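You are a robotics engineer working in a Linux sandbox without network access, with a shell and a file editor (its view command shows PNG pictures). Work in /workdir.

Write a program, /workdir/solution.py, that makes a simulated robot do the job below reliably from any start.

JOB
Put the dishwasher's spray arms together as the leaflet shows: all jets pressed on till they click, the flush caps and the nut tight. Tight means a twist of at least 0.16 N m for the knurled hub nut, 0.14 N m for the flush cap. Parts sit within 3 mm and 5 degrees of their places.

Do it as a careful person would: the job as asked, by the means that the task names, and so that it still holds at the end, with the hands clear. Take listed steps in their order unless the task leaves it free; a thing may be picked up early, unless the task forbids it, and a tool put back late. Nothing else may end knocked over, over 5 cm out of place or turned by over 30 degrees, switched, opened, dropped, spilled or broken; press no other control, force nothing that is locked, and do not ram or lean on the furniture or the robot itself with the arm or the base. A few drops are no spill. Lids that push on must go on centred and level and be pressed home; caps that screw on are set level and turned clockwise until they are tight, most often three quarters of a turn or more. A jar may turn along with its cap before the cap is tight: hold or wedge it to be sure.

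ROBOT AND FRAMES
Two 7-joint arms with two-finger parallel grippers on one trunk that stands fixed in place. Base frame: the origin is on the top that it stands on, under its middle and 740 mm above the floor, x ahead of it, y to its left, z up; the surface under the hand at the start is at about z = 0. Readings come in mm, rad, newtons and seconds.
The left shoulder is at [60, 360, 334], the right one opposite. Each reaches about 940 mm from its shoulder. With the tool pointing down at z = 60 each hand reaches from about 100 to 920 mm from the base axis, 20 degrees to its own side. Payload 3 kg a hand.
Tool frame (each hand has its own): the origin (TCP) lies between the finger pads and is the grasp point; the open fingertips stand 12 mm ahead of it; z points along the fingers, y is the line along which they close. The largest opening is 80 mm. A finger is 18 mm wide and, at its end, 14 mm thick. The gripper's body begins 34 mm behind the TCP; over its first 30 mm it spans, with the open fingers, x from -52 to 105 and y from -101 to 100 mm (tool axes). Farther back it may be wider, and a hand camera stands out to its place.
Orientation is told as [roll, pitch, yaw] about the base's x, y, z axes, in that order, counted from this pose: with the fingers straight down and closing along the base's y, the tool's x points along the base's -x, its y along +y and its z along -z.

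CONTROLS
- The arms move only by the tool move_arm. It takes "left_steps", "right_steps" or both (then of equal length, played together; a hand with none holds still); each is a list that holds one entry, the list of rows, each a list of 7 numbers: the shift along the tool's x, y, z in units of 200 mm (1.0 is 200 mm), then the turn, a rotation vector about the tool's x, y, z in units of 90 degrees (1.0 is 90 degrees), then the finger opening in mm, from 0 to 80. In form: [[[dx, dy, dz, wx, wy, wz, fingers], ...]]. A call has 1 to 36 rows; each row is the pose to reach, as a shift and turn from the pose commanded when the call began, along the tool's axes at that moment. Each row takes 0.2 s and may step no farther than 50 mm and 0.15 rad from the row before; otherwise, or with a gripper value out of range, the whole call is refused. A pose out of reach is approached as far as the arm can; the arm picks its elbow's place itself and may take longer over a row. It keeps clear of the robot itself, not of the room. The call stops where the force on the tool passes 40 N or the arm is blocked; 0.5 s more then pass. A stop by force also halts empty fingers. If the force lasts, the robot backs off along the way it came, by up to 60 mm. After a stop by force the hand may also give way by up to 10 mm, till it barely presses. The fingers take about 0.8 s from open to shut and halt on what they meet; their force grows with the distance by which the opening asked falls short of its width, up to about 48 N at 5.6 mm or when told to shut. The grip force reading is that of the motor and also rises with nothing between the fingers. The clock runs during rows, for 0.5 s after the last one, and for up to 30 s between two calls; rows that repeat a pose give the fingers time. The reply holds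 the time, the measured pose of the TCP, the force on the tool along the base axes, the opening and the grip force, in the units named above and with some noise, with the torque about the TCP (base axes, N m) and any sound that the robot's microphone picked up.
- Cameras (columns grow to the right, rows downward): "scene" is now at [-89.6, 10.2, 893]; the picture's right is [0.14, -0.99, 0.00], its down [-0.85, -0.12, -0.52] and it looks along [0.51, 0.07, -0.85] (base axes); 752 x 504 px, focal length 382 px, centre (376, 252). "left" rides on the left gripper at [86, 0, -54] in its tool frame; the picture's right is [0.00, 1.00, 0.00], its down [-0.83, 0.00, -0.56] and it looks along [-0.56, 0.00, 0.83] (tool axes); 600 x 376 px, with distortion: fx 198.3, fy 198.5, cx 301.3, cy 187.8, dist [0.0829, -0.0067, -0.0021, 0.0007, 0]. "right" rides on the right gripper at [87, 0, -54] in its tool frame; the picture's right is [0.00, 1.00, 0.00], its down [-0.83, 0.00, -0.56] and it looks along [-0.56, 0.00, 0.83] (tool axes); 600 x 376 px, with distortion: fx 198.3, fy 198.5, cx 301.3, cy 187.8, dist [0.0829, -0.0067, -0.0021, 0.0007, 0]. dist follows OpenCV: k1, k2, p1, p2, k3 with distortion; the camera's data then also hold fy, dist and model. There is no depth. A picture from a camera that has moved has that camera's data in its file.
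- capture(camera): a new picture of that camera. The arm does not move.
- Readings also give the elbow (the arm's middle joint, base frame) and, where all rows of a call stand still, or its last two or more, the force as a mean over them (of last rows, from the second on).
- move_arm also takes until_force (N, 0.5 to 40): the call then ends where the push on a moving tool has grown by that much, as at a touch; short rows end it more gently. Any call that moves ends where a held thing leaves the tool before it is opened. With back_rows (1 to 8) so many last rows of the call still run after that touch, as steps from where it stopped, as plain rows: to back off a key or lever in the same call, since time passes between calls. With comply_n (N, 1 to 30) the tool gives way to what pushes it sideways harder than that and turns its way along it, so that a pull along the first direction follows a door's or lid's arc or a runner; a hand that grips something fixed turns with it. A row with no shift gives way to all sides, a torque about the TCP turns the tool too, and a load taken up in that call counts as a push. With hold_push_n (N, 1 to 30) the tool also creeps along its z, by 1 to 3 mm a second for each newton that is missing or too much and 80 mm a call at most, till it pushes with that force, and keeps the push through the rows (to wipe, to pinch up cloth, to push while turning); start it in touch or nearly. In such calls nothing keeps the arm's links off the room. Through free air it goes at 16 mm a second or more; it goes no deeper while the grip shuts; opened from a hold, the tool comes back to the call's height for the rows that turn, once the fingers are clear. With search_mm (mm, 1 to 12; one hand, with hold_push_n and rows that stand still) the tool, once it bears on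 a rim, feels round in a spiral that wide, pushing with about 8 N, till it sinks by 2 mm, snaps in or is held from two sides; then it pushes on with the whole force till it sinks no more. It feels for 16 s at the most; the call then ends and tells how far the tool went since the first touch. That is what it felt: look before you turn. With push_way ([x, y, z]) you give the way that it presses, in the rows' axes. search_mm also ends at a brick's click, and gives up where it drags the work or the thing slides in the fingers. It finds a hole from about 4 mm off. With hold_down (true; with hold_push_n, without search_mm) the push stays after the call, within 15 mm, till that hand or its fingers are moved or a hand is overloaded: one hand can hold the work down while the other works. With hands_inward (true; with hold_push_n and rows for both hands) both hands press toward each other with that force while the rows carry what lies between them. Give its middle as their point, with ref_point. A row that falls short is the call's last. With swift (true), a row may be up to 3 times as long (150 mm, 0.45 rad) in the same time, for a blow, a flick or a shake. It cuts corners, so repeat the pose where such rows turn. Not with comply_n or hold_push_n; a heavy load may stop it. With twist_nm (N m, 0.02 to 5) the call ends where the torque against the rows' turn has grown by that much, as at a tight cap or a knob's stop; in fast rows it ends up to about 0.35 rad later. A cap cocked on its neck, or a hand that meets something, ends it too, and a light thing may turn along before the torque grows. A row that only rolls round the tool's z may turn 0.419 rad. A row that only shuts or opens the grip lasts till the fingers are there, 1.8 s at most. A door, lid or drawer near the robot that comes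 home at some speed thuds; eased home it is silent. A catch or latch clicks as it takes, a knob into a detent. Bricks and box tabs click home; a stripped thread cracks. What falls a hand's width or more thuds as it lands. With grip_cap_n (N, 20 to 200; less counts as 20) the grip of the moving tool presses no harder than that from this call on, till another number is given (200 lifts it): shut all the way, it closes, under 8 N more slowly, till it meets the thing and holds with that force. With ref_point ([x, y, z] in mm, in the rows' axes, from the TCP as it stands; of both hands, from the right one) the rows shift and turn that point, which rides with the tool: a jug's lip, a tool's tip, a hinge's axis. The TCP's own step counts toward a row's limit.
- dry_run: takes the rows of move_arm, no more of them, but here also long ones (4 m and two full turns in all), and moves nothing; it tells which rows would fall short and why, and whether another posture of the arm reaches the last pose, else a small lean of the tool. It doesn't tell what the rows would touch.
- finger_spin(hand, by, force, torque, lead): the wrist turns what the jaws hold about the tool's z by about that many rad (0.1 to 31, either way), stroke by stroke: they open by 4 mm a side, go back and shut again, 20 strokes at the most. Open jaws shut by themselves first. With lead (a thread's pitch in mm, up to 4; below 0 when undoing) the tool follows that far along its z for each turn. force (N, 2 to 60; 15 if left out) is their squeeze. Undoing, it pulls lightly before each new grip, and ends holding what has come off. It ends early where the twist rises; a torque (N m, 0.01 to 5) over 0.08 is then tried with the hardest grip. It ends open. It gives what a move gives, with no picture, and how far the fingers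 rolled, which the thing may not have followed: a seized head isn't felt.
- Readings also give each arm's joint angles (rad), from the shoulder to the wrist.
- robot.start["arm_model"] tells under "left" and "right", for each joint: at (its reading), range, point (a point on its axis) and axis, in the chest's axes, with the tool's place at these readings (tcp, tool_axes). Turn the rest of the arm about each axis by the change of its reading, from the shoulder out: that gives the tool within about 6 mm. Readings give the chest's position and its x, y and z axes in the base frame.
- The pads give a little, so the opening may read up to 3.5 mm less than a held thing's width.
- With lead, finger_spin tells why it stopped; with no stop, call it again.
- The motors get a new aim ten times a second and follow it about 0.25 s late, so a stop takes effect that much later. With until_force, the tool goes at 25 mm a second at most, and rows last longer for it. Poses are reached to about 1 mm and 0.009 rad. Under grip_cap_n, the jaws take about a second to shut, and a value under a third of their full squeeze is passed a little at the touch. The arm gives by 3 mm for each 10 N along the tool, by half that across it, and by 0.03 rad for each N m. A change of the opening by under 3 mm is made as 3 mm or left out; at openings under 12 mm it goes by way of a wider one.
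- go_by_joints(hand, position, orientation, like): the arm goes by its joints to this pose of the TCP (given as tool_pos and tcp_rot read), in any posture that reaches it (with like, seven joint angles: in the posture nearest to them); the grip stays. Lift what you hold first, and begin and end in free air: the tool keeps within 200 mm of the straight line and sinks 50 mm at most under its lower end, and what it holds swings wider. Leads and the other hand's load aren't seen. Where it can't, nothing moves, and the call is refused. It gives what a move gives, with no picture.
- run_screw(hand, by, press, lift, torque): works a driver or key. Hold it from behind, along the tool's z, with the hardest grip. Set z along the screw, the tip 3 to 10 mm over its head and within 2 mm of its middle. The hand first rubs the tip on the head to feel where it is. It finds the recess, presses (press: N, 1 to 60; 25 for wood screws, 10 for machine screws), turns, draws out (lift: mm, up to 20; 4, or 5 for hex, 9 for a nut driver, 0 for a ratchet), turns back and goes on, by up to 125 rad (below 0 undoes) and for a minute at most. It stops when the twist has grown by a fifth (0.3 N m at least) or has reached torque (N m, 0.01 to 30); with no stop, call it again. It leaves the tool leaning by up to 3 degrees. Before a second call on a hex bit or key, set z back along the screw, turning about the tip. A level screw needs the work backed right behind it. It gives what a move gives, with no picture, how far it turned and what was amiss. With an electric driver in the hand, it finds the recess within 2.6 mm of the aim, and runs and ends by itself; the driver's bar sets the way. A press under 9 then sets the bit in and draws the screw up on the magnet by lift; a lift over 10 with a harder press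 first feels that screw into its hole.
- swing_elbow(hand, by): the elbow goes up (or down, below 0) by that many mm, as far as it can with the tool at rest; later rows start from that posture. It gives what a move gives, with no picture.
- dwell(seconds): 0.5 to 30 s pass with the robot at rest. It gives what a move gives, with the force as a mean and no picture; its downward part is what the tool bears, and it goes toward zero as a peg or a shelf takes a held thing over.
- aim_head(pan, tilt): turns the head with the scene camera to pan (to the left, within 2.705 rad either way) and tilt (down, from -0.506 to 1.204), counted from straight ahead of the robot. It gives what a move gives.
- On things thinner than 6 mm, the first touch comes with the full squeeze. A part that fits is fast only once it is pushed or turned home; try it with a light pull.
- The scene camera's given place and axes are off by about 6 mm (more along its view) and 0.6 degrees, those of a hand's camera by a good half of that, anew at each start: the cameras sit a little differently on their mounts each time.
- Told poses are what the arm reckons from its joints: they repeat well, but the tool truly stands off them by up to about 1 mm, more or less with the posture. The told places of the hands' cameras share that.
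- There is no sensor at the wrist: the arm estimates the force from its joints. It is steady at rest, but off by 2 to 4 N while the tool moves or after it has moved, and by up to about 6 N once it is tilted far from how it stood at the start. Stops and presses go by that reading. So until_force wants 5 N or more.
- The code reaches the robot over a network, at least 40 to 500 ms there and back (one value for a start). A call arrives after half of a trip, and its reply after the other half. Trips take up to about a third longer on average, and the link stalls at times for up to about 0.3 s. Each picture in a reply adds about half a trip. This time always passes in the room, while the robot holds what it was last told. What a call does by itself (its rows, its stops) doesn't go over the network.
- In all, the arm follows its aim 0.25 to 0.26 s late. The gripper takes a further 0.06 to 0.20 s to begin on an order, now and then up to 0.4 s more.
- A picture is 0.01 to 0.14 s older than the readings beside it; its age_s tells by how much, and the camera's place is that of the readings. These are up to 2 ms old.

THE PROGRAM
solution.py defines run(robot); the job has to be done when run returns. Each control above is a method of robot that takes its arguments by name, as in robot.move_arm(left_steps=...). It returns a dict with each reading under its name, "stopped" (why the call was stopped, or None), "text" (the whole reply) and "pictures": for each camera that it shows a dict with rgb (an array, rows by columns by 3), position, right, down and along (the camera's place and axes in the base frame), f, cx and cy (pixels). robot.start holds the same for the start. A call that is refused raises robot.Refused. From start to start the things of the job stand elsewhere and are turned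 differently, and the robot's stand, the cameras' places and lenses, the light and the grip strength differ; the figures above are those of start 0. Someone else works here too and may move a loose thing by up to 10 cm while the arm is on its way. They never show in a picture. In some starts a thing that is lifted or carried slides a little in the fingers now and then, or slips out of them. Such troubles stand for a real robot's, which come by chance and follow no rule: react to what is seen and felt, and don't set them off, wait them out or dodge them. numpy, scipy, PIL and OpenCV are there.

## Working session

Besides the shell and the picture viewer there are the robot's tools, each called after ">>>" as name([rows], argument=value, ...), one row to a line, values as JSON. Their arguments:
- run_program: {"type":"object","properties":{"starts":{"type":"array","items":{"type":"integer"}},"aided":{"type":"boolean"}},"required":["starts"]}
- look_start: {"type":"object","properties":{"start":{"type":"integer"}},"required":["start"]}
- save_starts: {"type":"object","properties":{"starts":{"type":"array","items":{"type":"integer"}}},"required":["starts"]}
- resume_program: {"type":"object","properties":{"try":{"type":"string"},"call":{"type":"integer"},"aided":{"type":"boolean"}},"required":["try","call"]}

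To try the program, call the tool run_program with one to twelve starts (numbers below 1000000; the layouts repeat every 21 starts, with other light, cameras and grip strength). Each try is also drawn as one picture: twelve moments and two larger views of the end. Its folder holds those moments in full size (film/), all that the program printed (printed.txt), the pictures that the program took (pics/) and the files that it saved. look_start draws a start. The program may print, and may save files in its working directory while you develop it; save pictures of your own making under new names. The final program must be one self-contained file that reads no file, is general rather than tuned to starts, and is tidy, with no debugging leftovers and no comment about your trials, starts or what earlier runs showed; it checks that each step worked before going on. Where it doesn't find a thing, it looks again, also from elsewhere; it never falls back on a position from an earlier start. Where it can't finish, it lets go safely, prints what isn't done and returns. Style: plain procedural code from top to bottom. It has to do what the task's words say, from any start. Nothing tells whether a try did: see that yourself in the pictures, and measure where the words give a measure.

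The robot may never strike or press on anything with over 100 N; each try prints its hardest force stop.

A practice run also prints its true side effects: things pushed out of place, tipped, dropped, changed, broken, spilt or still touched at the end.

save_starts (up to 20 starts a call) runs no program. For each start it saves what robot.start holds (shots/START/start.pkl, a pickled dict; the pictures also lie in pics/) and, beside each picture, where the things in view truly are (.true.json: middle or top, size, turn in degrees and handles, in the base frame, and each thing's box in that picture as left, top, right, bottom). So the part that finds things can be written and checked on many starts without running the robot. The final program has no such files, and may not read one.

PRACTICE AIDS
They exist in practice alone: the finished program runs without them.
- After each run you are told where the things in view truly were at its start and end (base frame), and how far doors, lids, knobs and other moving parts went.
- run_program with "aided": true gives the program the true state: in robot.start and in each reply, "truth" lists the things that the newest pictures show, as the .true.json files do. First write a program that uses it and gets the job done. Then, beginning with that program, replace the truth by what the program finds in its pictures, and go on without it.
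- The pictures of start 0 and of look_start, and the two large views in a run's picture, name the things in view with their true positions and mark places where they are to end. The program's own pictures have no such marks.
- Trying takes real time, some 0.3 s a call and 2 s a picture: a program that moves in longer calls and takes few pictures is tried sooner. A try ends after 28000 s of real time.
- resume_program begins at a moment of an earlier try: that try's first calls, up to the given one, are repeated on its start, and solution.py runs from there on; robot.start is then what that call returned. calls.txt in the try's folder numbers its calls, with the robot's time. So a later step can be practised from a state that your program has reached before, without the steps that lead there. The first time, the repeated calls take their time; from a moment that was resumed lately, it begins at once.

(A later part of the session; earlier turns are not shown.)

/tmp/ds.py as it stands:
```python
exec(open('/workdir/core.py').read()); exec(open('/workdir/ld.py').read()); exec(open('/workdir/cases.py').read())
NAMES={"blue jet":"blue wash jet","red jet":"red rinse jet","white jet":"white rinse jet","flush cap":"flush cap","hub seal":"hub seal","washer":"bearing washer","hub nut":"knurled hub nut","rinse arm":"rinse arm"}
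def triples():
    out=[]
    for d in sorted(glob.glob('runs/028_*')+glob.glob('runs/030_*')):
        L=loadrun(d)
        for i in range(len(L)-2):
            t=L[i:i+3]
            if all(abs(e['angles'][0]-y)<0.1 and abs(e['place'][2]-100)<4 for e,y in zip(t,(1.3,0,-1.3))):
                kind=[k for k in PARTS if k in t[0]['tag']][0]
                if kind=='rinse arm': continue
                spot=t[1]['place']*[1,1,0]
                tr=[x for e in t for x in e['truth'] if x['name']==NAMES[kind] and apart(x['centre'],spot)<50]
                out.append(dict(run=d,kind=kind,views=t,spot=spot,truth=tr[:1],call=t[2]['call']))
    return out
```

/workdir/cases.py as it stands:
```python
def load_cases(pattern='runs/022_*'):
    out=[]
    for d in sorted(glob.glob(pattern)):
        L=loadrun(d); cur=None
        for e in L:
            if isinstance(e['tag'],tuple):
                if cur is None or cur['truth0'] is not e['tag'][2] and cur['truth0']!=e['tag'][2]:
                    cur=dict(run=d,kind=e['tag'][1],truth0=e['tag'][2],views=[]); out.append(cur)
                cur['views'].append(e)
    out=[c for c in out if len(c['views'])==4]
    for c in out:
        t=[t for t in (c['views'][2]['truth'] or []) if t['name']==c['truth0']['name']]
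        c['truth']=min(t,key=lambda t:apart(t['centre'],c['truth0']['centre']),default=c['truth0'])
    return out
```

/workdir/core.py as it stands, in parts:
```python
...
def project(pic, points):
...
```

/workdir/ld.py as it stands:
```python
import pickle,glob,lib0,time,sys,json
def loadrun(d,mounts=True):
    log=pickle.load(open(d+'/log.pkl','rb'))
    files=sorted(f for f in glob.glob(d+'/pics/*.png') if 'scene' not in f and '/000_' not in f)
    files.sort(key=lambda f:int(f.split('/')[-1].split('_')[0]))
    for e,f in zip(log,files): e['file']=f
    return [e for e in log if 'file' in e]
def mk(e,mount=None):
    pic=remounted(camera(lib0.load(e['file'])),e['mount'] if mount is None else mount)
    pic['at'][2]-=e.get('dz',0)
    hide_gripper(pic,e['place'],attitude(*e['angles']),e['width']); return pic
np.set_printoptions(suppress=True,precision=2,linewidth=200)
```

```bash
cd /workdir; for d in runs/033_*; do echo "=== $d"; grep -v '^\[\|^ \|^Trace' $d/printed.txt | cut -c1-170 | uniq -c; done; grep -A200 "1819.0 #1147" runs/033_start64/printed.txt | grep -v "lower\|fingers\|HELD\|locate_arm\|SWING\| fit " | head -70 | cut -c1-220
```

```text
=== runs/033_start64
      1 press on the blue jet at -154 mm: the blue jet is no longer where it was seen
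      1 put on the hub nut: the hub nut slipped out of the fingers
      1 put on the hub nut: its top is -4.6 mm off the height it should have
      1 press on the red jet at 124 mm: the red jet slipped out of the fingers
      1 press on the red jet at -124 mm: the red jet slipped out of the fingers
      1 press on the red jet at -124 mm: the right hand did not get to [ 482. -574.  100.]: stopped in row 10 (right hand): the force on the tool passed its limit at 40 N (the re
      6 press on the red jet at -124 mm: no loose red jet is to be seen
      2 RuntimeError: practice time is up
      1 
=== runs/033_start65
      1 put on the hub seal: the hub seal slipped out of the fingers
      1 put on the hub seal: its top is -4.1 mm off the height it should have
      1 press on the red jet at 124 mm: the red jet slipped out of the fingers
      1 press on the red jet at -124 mm: the red jet slipped out of the fingers
      1 The spray arms are assembled.
=== runs/033_start67
      1 put on the washer: the washer slipped out of the fingers
      1 The spray arms are assembled.
=== runs/033_start68
      1 put on the left flush cap: the flush cap slipped out of the fingers
      1 The spray arms are assembled.
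=== runs/033_start69
      1 put on the hub seal: the hub seal slipped out of the fingers
      1 put on the hub seal: its top is -3.9 mm off the height it should have
      8 put on the hub seal: the hub seal is no longer where it was seen
      1 Not done: put on the hub seal; put on the rinse arm; put on the washer; put on the hub nut; tighten the hub nut; press on the white jet at -72 mm; press on the white jet 
=== runs/033_start70
      1 put on the hub seal: the hub seal slipped out of the fingers
      1 put on the hub seal: its top is -4.3 mm off the height it should have
      5 put on the hub seal: the hub seal is no longer where it was seen
      1 put on the hub seal: something is in the way over the hub seal
      1 put on the hub seal: the grip missed the hub seal
      1 put on the hub seal: something is in the way over the hub seal
      1 Not done: put on the hub seal; put on the rinse arm; put on the washer; put on the hub nut; tighten the hub nut; press on the white jet at -72 mm; press on the white jet 
=== runs/033_start72
      1 press on the blue jet at -70 mm: the blue jet is no longer where it was seen
      1 put on the hub seal: the hub seal slipped out of the fingers
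      1 put on the washer: the washer slipped out of the fingers
      1 put on the washer: the fingers find no room beside the fallen washer
      1 press on the white jet at -72 mm: the white jet slipped out of the fingers
      1 The spray arms are assembled.
=== runs/033_start73
      1 press on the blue jet at -154 mm: the blue jet slipped out of the fingers
      1 put on the washer: the washer slipped out of the fingers
      1 put on the washer: its top is -4.0 mm off the height it should have
      8 put on the washer: the grip missed the washer
      1 Not done: put on the washer; put on the hub nut; tighten the hub nut; press on the white jet at -72 mm; press on the white jet at 72 mm; press on the red jet at 124 mm; p
[ 1819.0 #1147] INJECT red jet row 10 of 12 from [499.5 411.  110. ]
[ 1898.7 #1203] examine  left red jet [553.5  30.2  12. ] -> () TRUE [([555.0, 27.0, 9.0], 90)]
[ 1915.5 #1209] examine  left red jet [442.  -18.3  12. ] -> () TRUE []
[ 1931.1 #1215] examine  left red jet [486.  -27.3  12. ] -> () TRUE []
[ 1947.6 #1221] examine  left red jet [470.5 121.7  12. ] -> () TRUE []
[ 1962.7 #1227] examine  left red jet [450.  -90.3  12. ] -> () TRUE []
[ 1979.5 #1233] examine  left red jet [647.5 198.7  12. ] -> () TRUE []
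[ 1994.5 #1239] examine  left red jet [487.5 163.7  12. ] -> () TRUE []
[ 2011.8 #1245] examine  left red jet [686.5   7.7  12. ] -> () TRUE []
[ 2026.6 #1251] examine  left red jet [665.5  69.7  12. ] -> () TRUE []
[ 2044.0 #1257] examine  left red jet [673.  -86.8  12. ] -> () TRUE []
[ 2052.1 #1259] EVENT {'stopped': 'stopped in row 10 (right hand): the force on the tool passed its limit at 40 N (the readings are from after the stop); the commanded pose is now the measured one'} [473.2, -560.2, 113.1
press on the red jet at -124 mm: the right hand did not get to [ 482. -574.  100.]: stopped in row 10 (right hand): the force on the tool passed its limit at 40 N (the readings are from after the stop); the commanded pos
[ 2131.3 #1315] examine  left red jet [440.5  -18.33  12.  ] -> () TRUE []
[ 2147.8 #1321] examine  left red jet [552.    31.67  12.  ] -> () TRUE [([555.0, 27.0, 9.0], 90)]
[ 2163.5 #1327] examine  left red jet [581.5   18.17  12.  ] -> (([580.82  19.17  58.32],[0. 0. 1.])) TRUE [([555.0, 27.0, 9.0], 90)]
[ 2163.5 #1327] recover  left red jet -> None 
press on the red jet at -124 mm: no loose red jet is to be seen
[ 2331.8 #1438] examine  left red jet [472.   -19.76  12.  ] -> () TRUE []
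[ 2348.8 #1444] examine  left red jet [554.5   39.24  12.  ] -> () TRUE [([555.0, 27.0, 9.0], 90)]
[ 2365.5 #1450] examine  left red jet [440.5  -18.26  12.  ] -> () TRUE []
[ 2381.5 #1456] examine  left red jet [581.5   18.24  12.  ] -> (([580.98  19.19  58.25],[0. 0. 1.])) TRUE [([555.0, 27.0, 9.0], 90)]
[ 2381.5 #1456] recover  left red jet -> None 
press on the red jet at -124 mm: no loose red jet is to be seen
[ 2547.0 #1569] examine  left red jet [553.5   30.31  12.  ] -> () TRUE [([555.0, 27.0, 9.0], 90)]
[ 2563.0 #1575] examine  left red jet [480.   -19.69  12.  ] -> () TRUE []
[ 2579.2 #1581] examine  left red jet [581.5   18.31  12.  ] -> (([580.93  19.    58.36],[0. 0. 1.])) TRUE [([555.0, 27.0, 9.0], 90)]
[ 2579.2 #1581] recover  left red jet -> None 
[ 2626.4 #1609] JOINTS right [0.293, -0.569, -0.614, 2.859, -0.45, 0.808, 0.075] -> [-0.283, -0.482, 0.038, 2.876, 0.023, 0.74, -0.267] [386.6, -443.7, 220.0] None
press on the red jet at -124 mm: no loose red jet is to be seen
[ 2745.8 #1695] examine  left red jet [554.5   37.44  12.  ] -> () TRUE [([555.0, 27.0, 9.0], 90)]
[ 2762.1 #1701] examine  left red jet [440.5  -18.56  12.  ] -> () TRUE []
[ 2778.0 #1707] examine  left red jet [473.5  -18.56  12.  ] -> () TRUE []
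[ 2796.2 #1713] examine  left red jet [581.5   17.94  12.  ] -> (([580.82  19.07  58.46],[0. 0. 1.])) TRUE [([555.0, 27.0, 9.0], 90)]
[ 2796.2 #1713] recover  left red jet -> None 
press on the red jet at -124 mm: no loose red jet is to be seen
[ 2968.0 #1824] examine  left red jet [554.5   37.52  12.  ] -> () TRUE [([555.0, 27.0, 9.0], 90)]
[ 2984.6 #1830] examine  left red jet [440.5  -18.48  12.  ] -> () TRUE []
[ 3001.3 #1836] examine  left red jet [581.5   16.52  12.  ] -> (([580.87  19.17  58.62],[0. 0. 1.])) TRUE [([555.0, 27.0, 9.0], 90)]
[ 3001.3 #1836] recover  left red jet -> None 
press on the red jet at -124 mm: no loose red jet is to be seen
[ 3168.1 #1947] examine  left red jet [552.   30.3  12. ] -> () TRUE [([555.0, 27.0, 9.0], 90)]
[ 3183.9 #1953] examine  left red jet [ 477.  -118.2   12. ] -> () TRUE []
[ 3201.0 #1959] examine  left red jet [581.5  18.3  12. ] -> (([580.63  19.22  58.36],[0. 0. 1.])) TRUE [([555.0, 27.0, 9.0], 90)]
[ 3201.0 #1959] recover  left red jet -> None 
press on the red jet at -124 mm: no loose red jet is to be seen
Traceback (most recent call last):
  File "solution.py", line 1397, in run
    try: _run(_Spy(robot))
         ~~~~^^^^^^^^^^^^^
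  File "solution.py", line 1314, in run
    while steps and attempt(robot, *steps[0]):
                    ~~~~~~~^^^^^^^^^^^^^^^^^^
  File "solution.py", line 1393, in attempt
    return _attempt(robot, name, step, *details)
  File "solution.py", line 1280, in attempt
    step(robot, *details)
    ~~~~^^^^^^^^^^^^^^^^^
  File "solution.py", line 1228, in fit_rinse_jet
    fetch(robot, "left", kind)
    ~~~~~^^^^^^^^^^^^^^^^^^^^^
  File "solution.py", line 900, in fetch
    (recover_rinse_arm if kind == "rinse arm" else recover)(robot, hand, kind)
    ~~~~~~~~~~~~~~~~~~~~~~~~~~~~~~~~~~~~~~~~~~~~~~~~~~~~~~~^^^^^^^^^^^^^^^^^^^
  File "solution.py", line 1335, in g
    r = f(*a, **k)
  File "solution.py", line 1054, in recover
    pic = look_down(robot, hand_for((x, y), hand), kind, (x, y, 130))
  File "solution.py", line 785, in look_down
    park(robot, OTHER[hand])
```

```bash
cd /workdir; for f in $(grep -l "held thing left" runs/*/printed.txt); do echo "== $f"; grep -B2 "held thing left" $f | cut -c1-230; done 2>/dev/null | head -80; ls runs/033_start64/pics | sed -n 1,3p; grep -n "#125[5-9]\]\|#126[0-3]\]" runs/033_start64/printed.txt | cut -c1-200
```

```text
== runs/019_start15/printed.txt
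[  159.7 #113] locate_arm  left -70 -> ({..},{..}) arm=[446.1  17.3] 84.5
[  159.7 #113] check_load {..} left -> [0.99 0.21] 
[  162.4 #114] EVENT {'stopped': 'stopped in row 7 (left hand): the held thing left the tool; the commanded pose is now the measured one'} [437.9, -52.9, 80.7] [1.0, 0.7, 0.1] 0.0
== runs/019_start27/printed.txt
[  253.8 #200] locate_arm  left 112 -> ({..},{..}) arm=[447.3 106.5] 94.1
[  253.8 #200] check_load {..} left -> [ 0.91 -0.37] 
[  256.4 #201] EVENT {'stopped': 'stopped in row 8 (left hand): the held thing left the tool; the commanded pose is now the measured one'} [439.2, 218.8, 78.2] [0.1, 0.9, -0.1] 0.0
== runs/021_start15/printed.txt
[  753.7 #542] fingers  right 0 -> None p=[ 438.3 -358.1   20.2] F=[-0.3, -0.8, -0.2] Tz=0.08 w=33.1 gf=41.1
[  753.7 #542] grasp  right hub nut [ 438.67 -358.5     4.  ] [ 438.67 -358.5    20.4 ] [0. 0. 0.] -> True 
[  755.0 #543] EVENT {'stopped': 'stopped in row 3 (right hand): the held thing left the tool; the commanded pose is now the measured one'} [438.0, -358.5, 109.8] [-1.5, -1.0, 0.6] 0.0
== runs/023_start47/printed.txt
[  241.8 #186] check_load {..} left -> [0.22 0.6 ] 
[  246.0 #187] lower  left [438.16 114.29  46.6 ] [0. 0. 0.] -> -0.10 p=[438.7 114.5  46.5] F=[-0.6, -0.8, -0.3] Tz=0.06 w=19.9 gf=0.0
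[  247.1 #188] EVENT {'stopped': 'stopped in row 1 (left hand): the held thing left the tool; the commanded pose is now the measured one', 'heard': 'snap'} [439.5, 114.5, 49.5] [-0.2, -0.7, -0.6] 0.0
== runs/023_start60/printed.txt
[  586.2 #479] fingers  right 0 -> None p=[ 458.9 -193.8   21.7] F=[-1.0, -0.6, 1.0] Tz=0.33 w=39.8 gf=35.0
[  586.2 #479] grasp  right rinse arm [ 458.71 -194.07    0.  ] [ 458.71 -194.07   20.9 ] [-0.02  0.    0.  ] -> True 
[  587.4 #480] EVENT {'stopped': 'stopped in row 3 (right hand): the held thing left the tool; the commanded pose is now the measured one'} [458.6, -194.4, 110.2] [-0.2, -0.6, -1.7] 18.8
--
[  603.0 #494] fingers  right 0 -> None p=[ 456.5 -193.5   25. ] F=[1.1, -0.6, 0.3] Tz=0.12 w=39.5 gf=34.7
[  603.0 #494] grasp  right rinse arm [ 455.66 -192.73    4.  ] [ 455.66 -192.73   24.9 ] [0.01 0.   0.  ] -> True 
[  604.0 #495] EVENT {'stopped': 'stopped in row 3 (right hand): the held thing left the tool; the commanded pose is now the measured one'} [456.1, -192.9, 109.1] [-0.3, 0.3, -2.0] 0.0
== runs/031_start47/printed.txt
[  429.2 #334] fingers  right 0 -> None p=[ 465.5 -199.9   15.3] F=[0.4, -0.2, 2.9] Tz=0.13 w=30.7 gf=40.5
[  429.2 #334] grasp  right flush cap [ 465.22 -200.09    0.19] [ 465.22 -200.09   15.59] [0. 0. 0.] -> True 
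[  434.6 #337] EVENT {'stopped': 'stopped in row 9 (right hand): the held thing left the tool; the commanded pose is now the measured one'} [301.3, -97.1, 74.0] [-0.5, -0.4, 2.2] 0.0
== runs/033_start73/printed.txt
[   81.2 #50] fingers  left 0 -> None p=[370.  452.1  20.9] F=[-0.5, 0.0, 1.8] Tz=0.33 w=19.7 gf=49.0
[   81.2 #50] grasp  left blue jet [370.09 452.6    4.  ] [370.09 452.6   20.9 ] [0. 0. 0.] -> True 
[   86.6 #52] EVENT {'stopped': 'stopped in row 15 (left hand): the held thing left the tool; the commanded pose is now the measured one'} [468.9, -31.8, 110.6] [0.8, -0.6, 0.7] 0.0
000_left.json
000_left.png
000_right.json
532:[ 2044.0 #1257] examine  left red jet [673.  -86.8  12. ] -> () TRUE []
533:[ 2052.1 #1259] EVENT {'stopped': 'stopped in row 10 (right hand): the force on the tool passed its limit at 40 N (the readings are from after the stop); the commanded pose is now the measured one
535:[ 2058.3 #1262] locate_arm  left 0 -> ({..},{..}) arm=[457.9  24.2] 87.9
```

View /workdir/runs/033_start64/film.png

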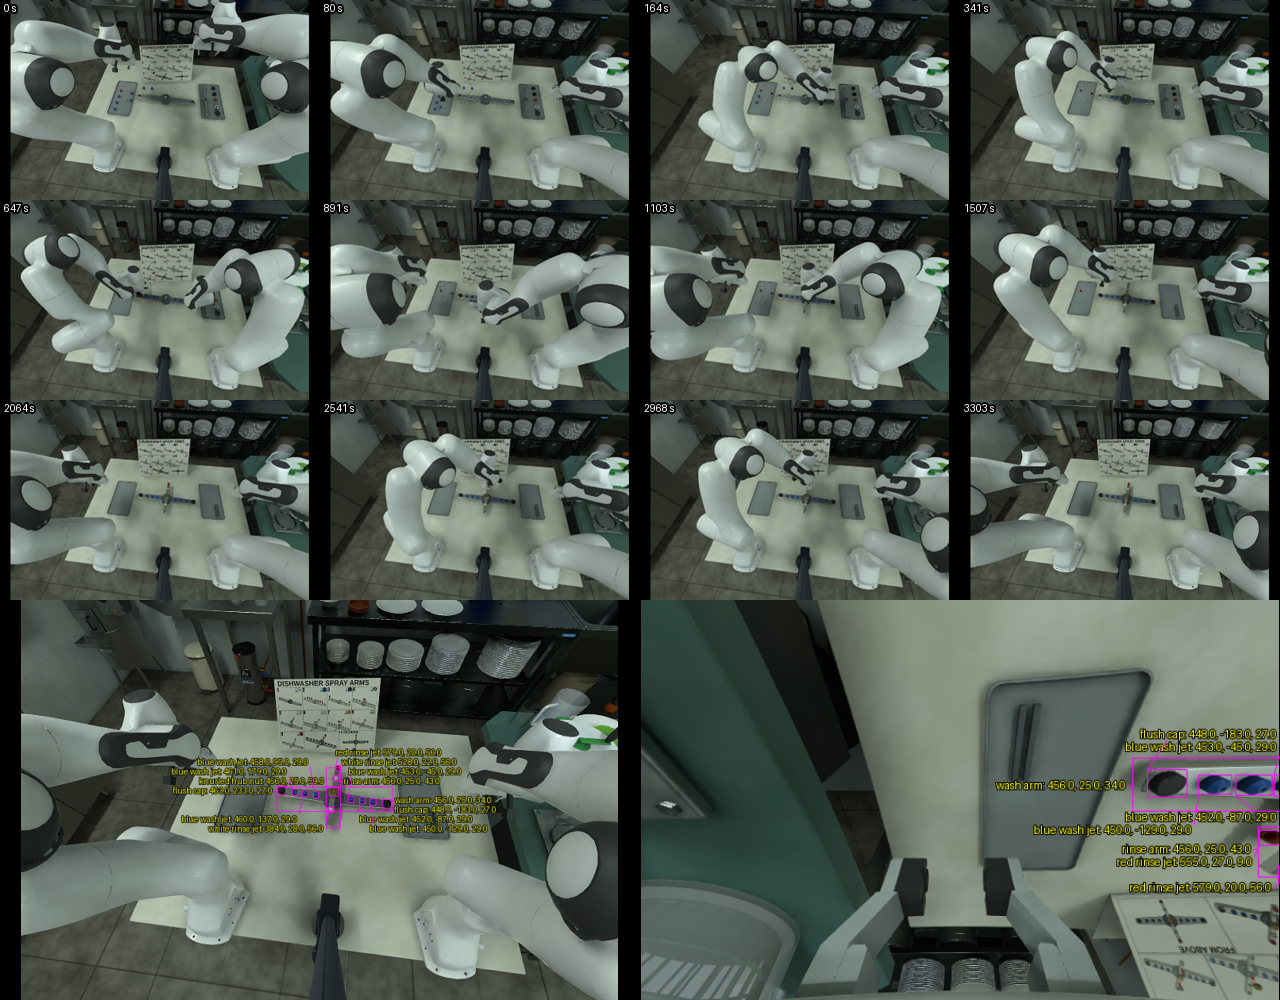

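```bash
cd /workdir; cat leafpos.py | head -30; grep -A400 "INJECT" runs/033_start70/printed.txt | grep -v "HELD\|locate_arm\|SWING" | head -40 | cut -c1-200;  grep -A400 "INJECT washer" runs/033_start72/printed.txt | grep -v "HELD\|locate_arm\|SWING\|lower\|fingers" | head -50 | cut -c1-200; cat > /tmp/show.py <<'EOF'
exec(open('/tmp/ds.py').read())
def show(items,out,size=70,z=3):
    rows=[]
    for run,calls,c in items:
        L=loadrun('runs/'+run); r=[]
        for call in calls:
            e=min(L,key=lambda e:abs(e['call']-call))
            p=mk(e); u,v=project(p,np.array(c,float)).astype(int); im=np.pad(p['rgb'],((size,size),(size,size),(0,0)))[v:v+2*size,u:u+2*size]
            r.append(cv2.resize(im,None,fx=z,fy=z,interpolation=cv2.INTER_CUBIC))
        rows.append(np.hstack(r))
    cv2.imwrite(out,np.clip(np.vstack(rows),0,255).astype(np.uint8)[...,::-1])
EOF
```

```text
from lib0 import *
ims=[]
for i in range(20):
    p=load(f'shots/{i}/pics/000_scene.png')
    X,Y=np.meshgrid(np.arange(760,240,-2.),np.arange(640,-560,-2.),indexing='ij')
    m=proj(p,np.stack([X,Y,0*X],-1)).astype('f4')
    im=cv2.remap(p['rgb'],m[...,0],m[...,1],cv2.INTER_CUBIC)[:,:,::-1].copy()
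    im=np.clip(im*(220/np.percentile(im,90)),0,255).astype('u1')
    for x in (600,650,700): cv2.line(im,(0,(760-x)//2),(600,(760-x)//2),(0,0,255),1)
    cv2.putText(im,str(i),(3,250),0,0.6,(0,255,255),2)
    ims.append(im)
ims.append(ims[0]*0)
cv2.imwrite('v/a.png',np.vstack([np.hstack(ims[k:k+3]) for k in range(0,21,3)]))
[  668.2 #453] INJECT hub seal row 2 of 12 from [ 327.5 -261.7  110.2]
put on the hub seal: the hub seal slipped out of the fingers
[  683.7 #458] lower  right [471.43 125.75  50.4 ] [0. 0. 0.] -> 0.90 p=[472.1 125.2  51.3] F=[1.9, 2.0, 1.4] Tz=-0.05 w=21.8 gf=0.0
[  686.0 #459] lower  right [471.43 125.75  40.4 ] [0. 0. 0.] -> -0.30 p=[471.2 125.3  40.1] F=[1.3, 2.3, 1.8] Tz=0.02 w=21.8 gf=0.2
[  686.0 #459] feel_top  right [471.43 125.75  32.  ] 22 -> -4.30 p=[471.2 125.3  40.1] F=[1.3, 2.3, 1.8] Tz=0.02 w=21.8 gf=0.2
put on the hub seal: its top is -4.3 mm off the height it should have
[  724.2 #489] JOINTS right [0.588, -0.62, -0.616, 2.89, -0.476, 0.84, 0.407] -> [0.03, -0.529, 0.021, 2.911, 0.009, 0.763, 0.049] [383.0, -345.0, 219.8] None
[  754.2 #513] fit [469.4 308.8  45.5] [132. 125.] score 0.25
[  754.2 #513] fit [451.3 337.8  62.1] [-2. 94.] score 0.24
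[  754.2 #513] fit [458.1 296.2  41. ] [-6. 96.] score 0.23
[  754.2 #513] examine  left hub seal [480.   330.75  12.  ] -> () TRUE []
[  773.9 #520] fit [ 356.9 -158.6   23.2] [-112.  177.] score 0.29
[  773.9 #520] fit [ 349.  -167.    44.3] [148. 123.] score 0.22
[  773.9 #520] fit [ 315.4 -195.6   20.6] [ 88. 105.] score 0.21
[  773.9 #520] examine  right hub seal [ 357.   -155.75   12.  ] -> () TRUE [([359.0, -153.0, 11.0], 162)]
[  792.3 #526] fit [ 382.3 -261.3   11.6] [-140.  165.] score 0.61
[  792.3 #526] fit [ 412.5 -239.3   58.8] [-133.  140.] score 0.18
[  792.3 #526] fit [ 418.8 -295.7   43.1] [141. 134.] score 0.12
[  792.3 #526] examine  right hub seal [ 385.5  -267.25   12.  ] -> (([ 382.33 -261.26   11.61],[0. 0. 1.])) TRUE []
[  792.3 #526] recover  right hub seal -> None 
[  847.3 #559] closer hub seal [ 358.21 -154.97   12.  ] tri [ 357.49 -154.36   12.79] 0.87
[  852.6 #561] lower  right [ 358.21 -154.97   36.4 ] [0. 0. 0.] -> 2.70 p=[ 357.9 -155.2   39.1] F=[1.0, 1.2, 0.3] Tz=-0.2 w=42.9 gf=0.0
put on the hub seal: the hub seal is no longer where it was seen
[  870.3 #579] closer hub seal [ 359.15 -155.71   12.  ] tri [ 357.69 -154.75   13.87] 1.22
[  875.5 #581] lower  right [ 359.15 -155.71   36.4 ] [0. 0. 0.] -> 2.90 p=[ 359.2 -155.1   39.3] F=[1.7, 1.7, 1.1] Tz=-0.05 w=42.9 gf=0.1
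put on the hub seal: the hub seal is no longer where it was seen
[  889.4 #595] closer hub seal [ 359.07 -155.59   12.  ] tri [ 358.82 -154.63   11.53] 0.87
[  894.8 #597] lower  right [ 359.07 -155.59   36.4 ] [0. 0. 0.] -> 2.70 p=[ 359.9 -155.4   39.1] F=[1.7, 1.4, 1.6] Tz=-0.07 w=42.9 gf=0.0
put on the hub seal: the hub seal is no longer where it was seen
[  912.1 #614] closer hub seal [ 358.34 -154.52   12.  ] tri [ 358.01 -154.36   12.71] 0.32
[  917.3 #616] lower  right [ 358.34 -154.52   36.4 ] [0. 0. 0.] -> 2.80 p=[ 357.6 -154.9   39.2] F=[1.7, 2.3, -0.6] Tz=0.01 w=42.9 gf=0.1
put on the hub seal: the hub seal is no longer where it was seen
[  933.9 #632] closer hub seal [ 359.03 -154.29   12.  ] tri [ 358.01 -154.28   12.85] 1.49
[  939.3 #634] lower  right [ 359.03 -154.29   36.4 ] [0. 0. 0.] -> 2.60 p=[ 359.3 -154.3   39. ] F=[1.5, 0.8, 1.3] Tz=-0.01 w=42.9 gf=0.1
put on the hub seal: the hub seal is no longer where it was seen
[  956.2 #651] closer hub seal [ 363.49 -153.63    0.  ] tri [ 364.04 -153.72   -0.57] 0.17
[  961.5 #653] lower  right [ 363.49 -153.63   24.4 ] [0. 0. 0.] -> 14.70 p=[ 364.1 -153.9   39.1] F=[-0.2, 0.8, 1.4] Tz=-0.01 w=42.9 gf=0.1
put on the hub seal: something is in the way over the hub seal
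[  974.0 #664] closer hub seal [ 359.01 -154.     12.  ] tri [ 357.98 -153.75   13.54] 0.43
[  979.3 #666] lower  right [ 359.01 -154.     36.4 ] [0. 0. 0.] -> 2.50 p=[ 358.9 -154.    38.9] F=[1.2, 0.3, 0.9] Tz=0.02 w=42.9 gf=0.1
[  783.5 #581] INJECT washer row 2 of 3 from [ 398.8 -260.    24.5]
[  794.5 #585] JOINTS right [0.625, -0.644, -0.7, 2.882, -0.538, 0.857, 0.407] -> [-0.037, -0.529, 0.052, 2.909, 0.042, 0.757, -0.021] [384.7, -357.2, 219.8] None
[  854.4 #635] fit [ 397.3 -257.7   13.9] [-177.  178.] score 0.93
[  854.4 #635] fit [ 375.6 -260.9   17.3] [ 95. 102.] score 0.36
[  854.4 #635] fit [ 415.7 -256.8   17.2] [-1. 80.] score 0.22
[  854.4 #635] examine  right washer [ 399.  -256.3   12. ] -> (([ 397.26 -257.71   13.93],[0. 0. 1.]),([ 375.61 -260.85   17.28],[ 0.09 -0.97  0.21])) TRUE [([398.0, -258.0, 14.0], 0)]
[  874.0 #645] grasp  right washer [ 375.61 -260.85    2.19] [ 375.61 -260.85   14.59] [-1.48  0.    0.  ] -> False 
[  886.7 #652] grasp  right washer [ 375.61 -260.85    2.19] [ 375.61 -260.85   14.59] [0.09 0.   0.  ] -> False 
[  897.5 #658] grasp  right washer [ 375.61 -260.85    2.19] [ 375.61 -260.85   14.59] [-0.69  0.    0.  ] -> False 
[  912.6 #668] grasp  right washer [ 375.61 -260.85    2.19] [ 375.61 -260.85   14.59] [0.88 0.   0.  ] -> False 
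[  929.3 #678] grasp  right washer [ 375.61 -260.85    2.19] [ 375.15 -255.87   14.59] [-1.48  0.    0.  ] -> False 
[  941.6 #684] grasp  right washer [ 375.61 -260.85    2.19] [ 370.64 -261.31   14.59] [0.09 0.   0.  ] -> False 
[  955.4 #694] grasp  right washer [ 375.61 -260.85    2.19] [ 371.77 -257.66   14.59] [-0.69  0.    0.  ] -> False 
[  968.6 #702] grasp  right washer [ 375.61 -260.85    2.19] [ 372.42 -264.7    14.59] [0.88 0.   0.  ] -> False 
[  982.2 #709] grasp  right washer [ 375.61 -260.85    2.19] [ 376.07 -265.83   14.59] [-1.48  0.    0.  ] -> False 
[  997.1 #719] grasp  right washer [ 375.61 -260.85    2.19] [ 380.59 -260.39   14.59] [0.09 0.   0.  ] -> False 
[ 1007.6 #725] grasp  right washer [ 375.61 -260.85    2.19] [ 379.46 -264.05   14.59] [-0.69  0.    0.  ] -> False 
[ 1022.7 #735] grasp  right washer [ 375.61 -260.85    2.19] [ 378.81 -257.01   14.59] [0.88 0.   0.  ] -> False 
[ 1030.4 #740] JOINTS right [0.73, -0.71, -0.815, 2.876, -0.656, 0.908, 0.492] -> [-0.049, -0.534, 0.068, 2.915, 0.047, 0.75, -0.024] [384.4, -357.1, 219.8] None
[ 1090.8 #790] fit [ 394.2 -261.3   13.3] [146. 179.] score 0.93
[ 1090.8 #790] fit [ 392.1 -251.6   31.7] [-86.  98.] score 0.29
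[ 1090.8 #790] fit [ 409.3 -263.1   22.4] [161. 121.] score 0.25
[ 1090.8 #790] examine  right washer [ 396.  -259.3   12. ] -> (([ 394.19 -261.34   13.27],[0. 0. 1.])) TRUE [([394.0, -262.0, 14.0], 0)]
[ 1090.8 #790] recover  right washer -> None 
[ 1103.4 #796] closer washer [ 394.72 -261.67   12.  ] tri [ 394.53 -261.72   12.22] 0.09
[ 1110.5 #802] closer washer [ 394.72 -261.67   12.  ] tri [ 394.57 -261.64   12.11] 0.15
[ 1113.8 #804] grasp  right washer [ 394.72 -261.67   12.  ] [ 394.72 -261.67   24.4 ] [0. 0. 0.] -> True 
[ 1118.8 #807] check_load {..} right -> [-1.01  0.54] 
[ 1135.4 #819] feel_top  right [446.42 112.43  52.  ] 22 -> -0.40 p=[446.2 113.   64. ] F=[-1.2, -1.0, 1.6] Tz=-0.07 w=22.0 gf=0.1
[ 1136.4 #820] ===== put on the hub nut (cpu 55)
[ 1141.6 #826] closer hub nut [ 455.97 -259.06    4.  ] tri [ 455.83 -259.08    4.3 ] 0.2
[ 1148.6 #832] closer hub nut [ 455.97 -259.06    4.  ] tri [ 456.11 -259.33    3.95] 0.27
[ 1151.7 #834] grasp  right hub nut [ 455.97 -259.06    4.  ] [ 455.97 -259.06   20.4 ] [0. 0. 0.] -> True 
[ 1156.0 #837] check_load {..} right -> [1.26 0.04] 
[ 1168.6 #847] feel_top  right [447.13 111.83  74.  ] 22 -> -0.30 p=[446.8 112.4  86.1] F=[-0.8, -2.8, 2.2] Tz=0.05 w=22.2 gf=0.0
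[ 1169.6 #848] ===== tighten the hub nut (cpu 56)
[ 1309.7 #936] EVENT {'stopped': 'stopped in row 3 (right hand): the torque grew by the amount asked; the commanded pose is now the measured one'} [446.1, 111.4, 69.6] [0.8, -1.9, 2.7] 33.1
[ 1323.5 #951] twist_tight  right 0.09 -> True p=[446.3 111.2  69.9] F=[0.4, -1.7, 0.7] Tz=0.59 w=32.5 gf=38.7
[ 1336.7 #958] feel_top  right [446.43 111.77  66.  ] 22 -> 0.20 p=[446.8 111.9  78.6] F=[0.0, -2.9, 1.2] Tz=0.07 w=22.5 gf=0.2
[ 1337.7 #959] ===== press on the white jet at -72 mm (cpu 56)
[ 1349.2 #970] closer white jet [393.73 405.78   4.  ] tri [393.46 405.59   4.39] 0.18
[ 1353.3 #973] closer white jet [393.73 405.78   4.  ] tri [393.35 405.74   4.58] 0.29
[ 1362.2 #976] grasp  left white jet [393.73 405.78   4.  ] [393.73 405.78  20.9 ] [0. 0. 0.] -> False 
[ 1364.2 #978] grasp  left white jet [393.73 405.78   4.  ] [393.73 405.78  25.1 ] [0. 0. 0.] -> True 
[ 1364.2 #978] INJECT white jet row 2 of 3 from [393.6 405.2  24.9]
[ 1436.9 #1034] fit [395.6 405.5  13.7] [-129.    4.] score 0.5
[ 1436.9 #1034] fit [390.1 427.   59. ] [36. 51.] score 0.11
[ 1436.9 #1034] fit [420.4 385.1  49.9] [39. 50.] score 0.13
[ 1436.9 #1034] examine  left white jet [399.   403.02  12.  ] -> (([395.64 405.53  13.74],[0. 0. 1.])) TRUE [([397.0, 406.0, 13.0], 0)]
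[ 1453.4 #1040] fit [434.4  42.9  51.6] [82. 26.] score 0.21
```

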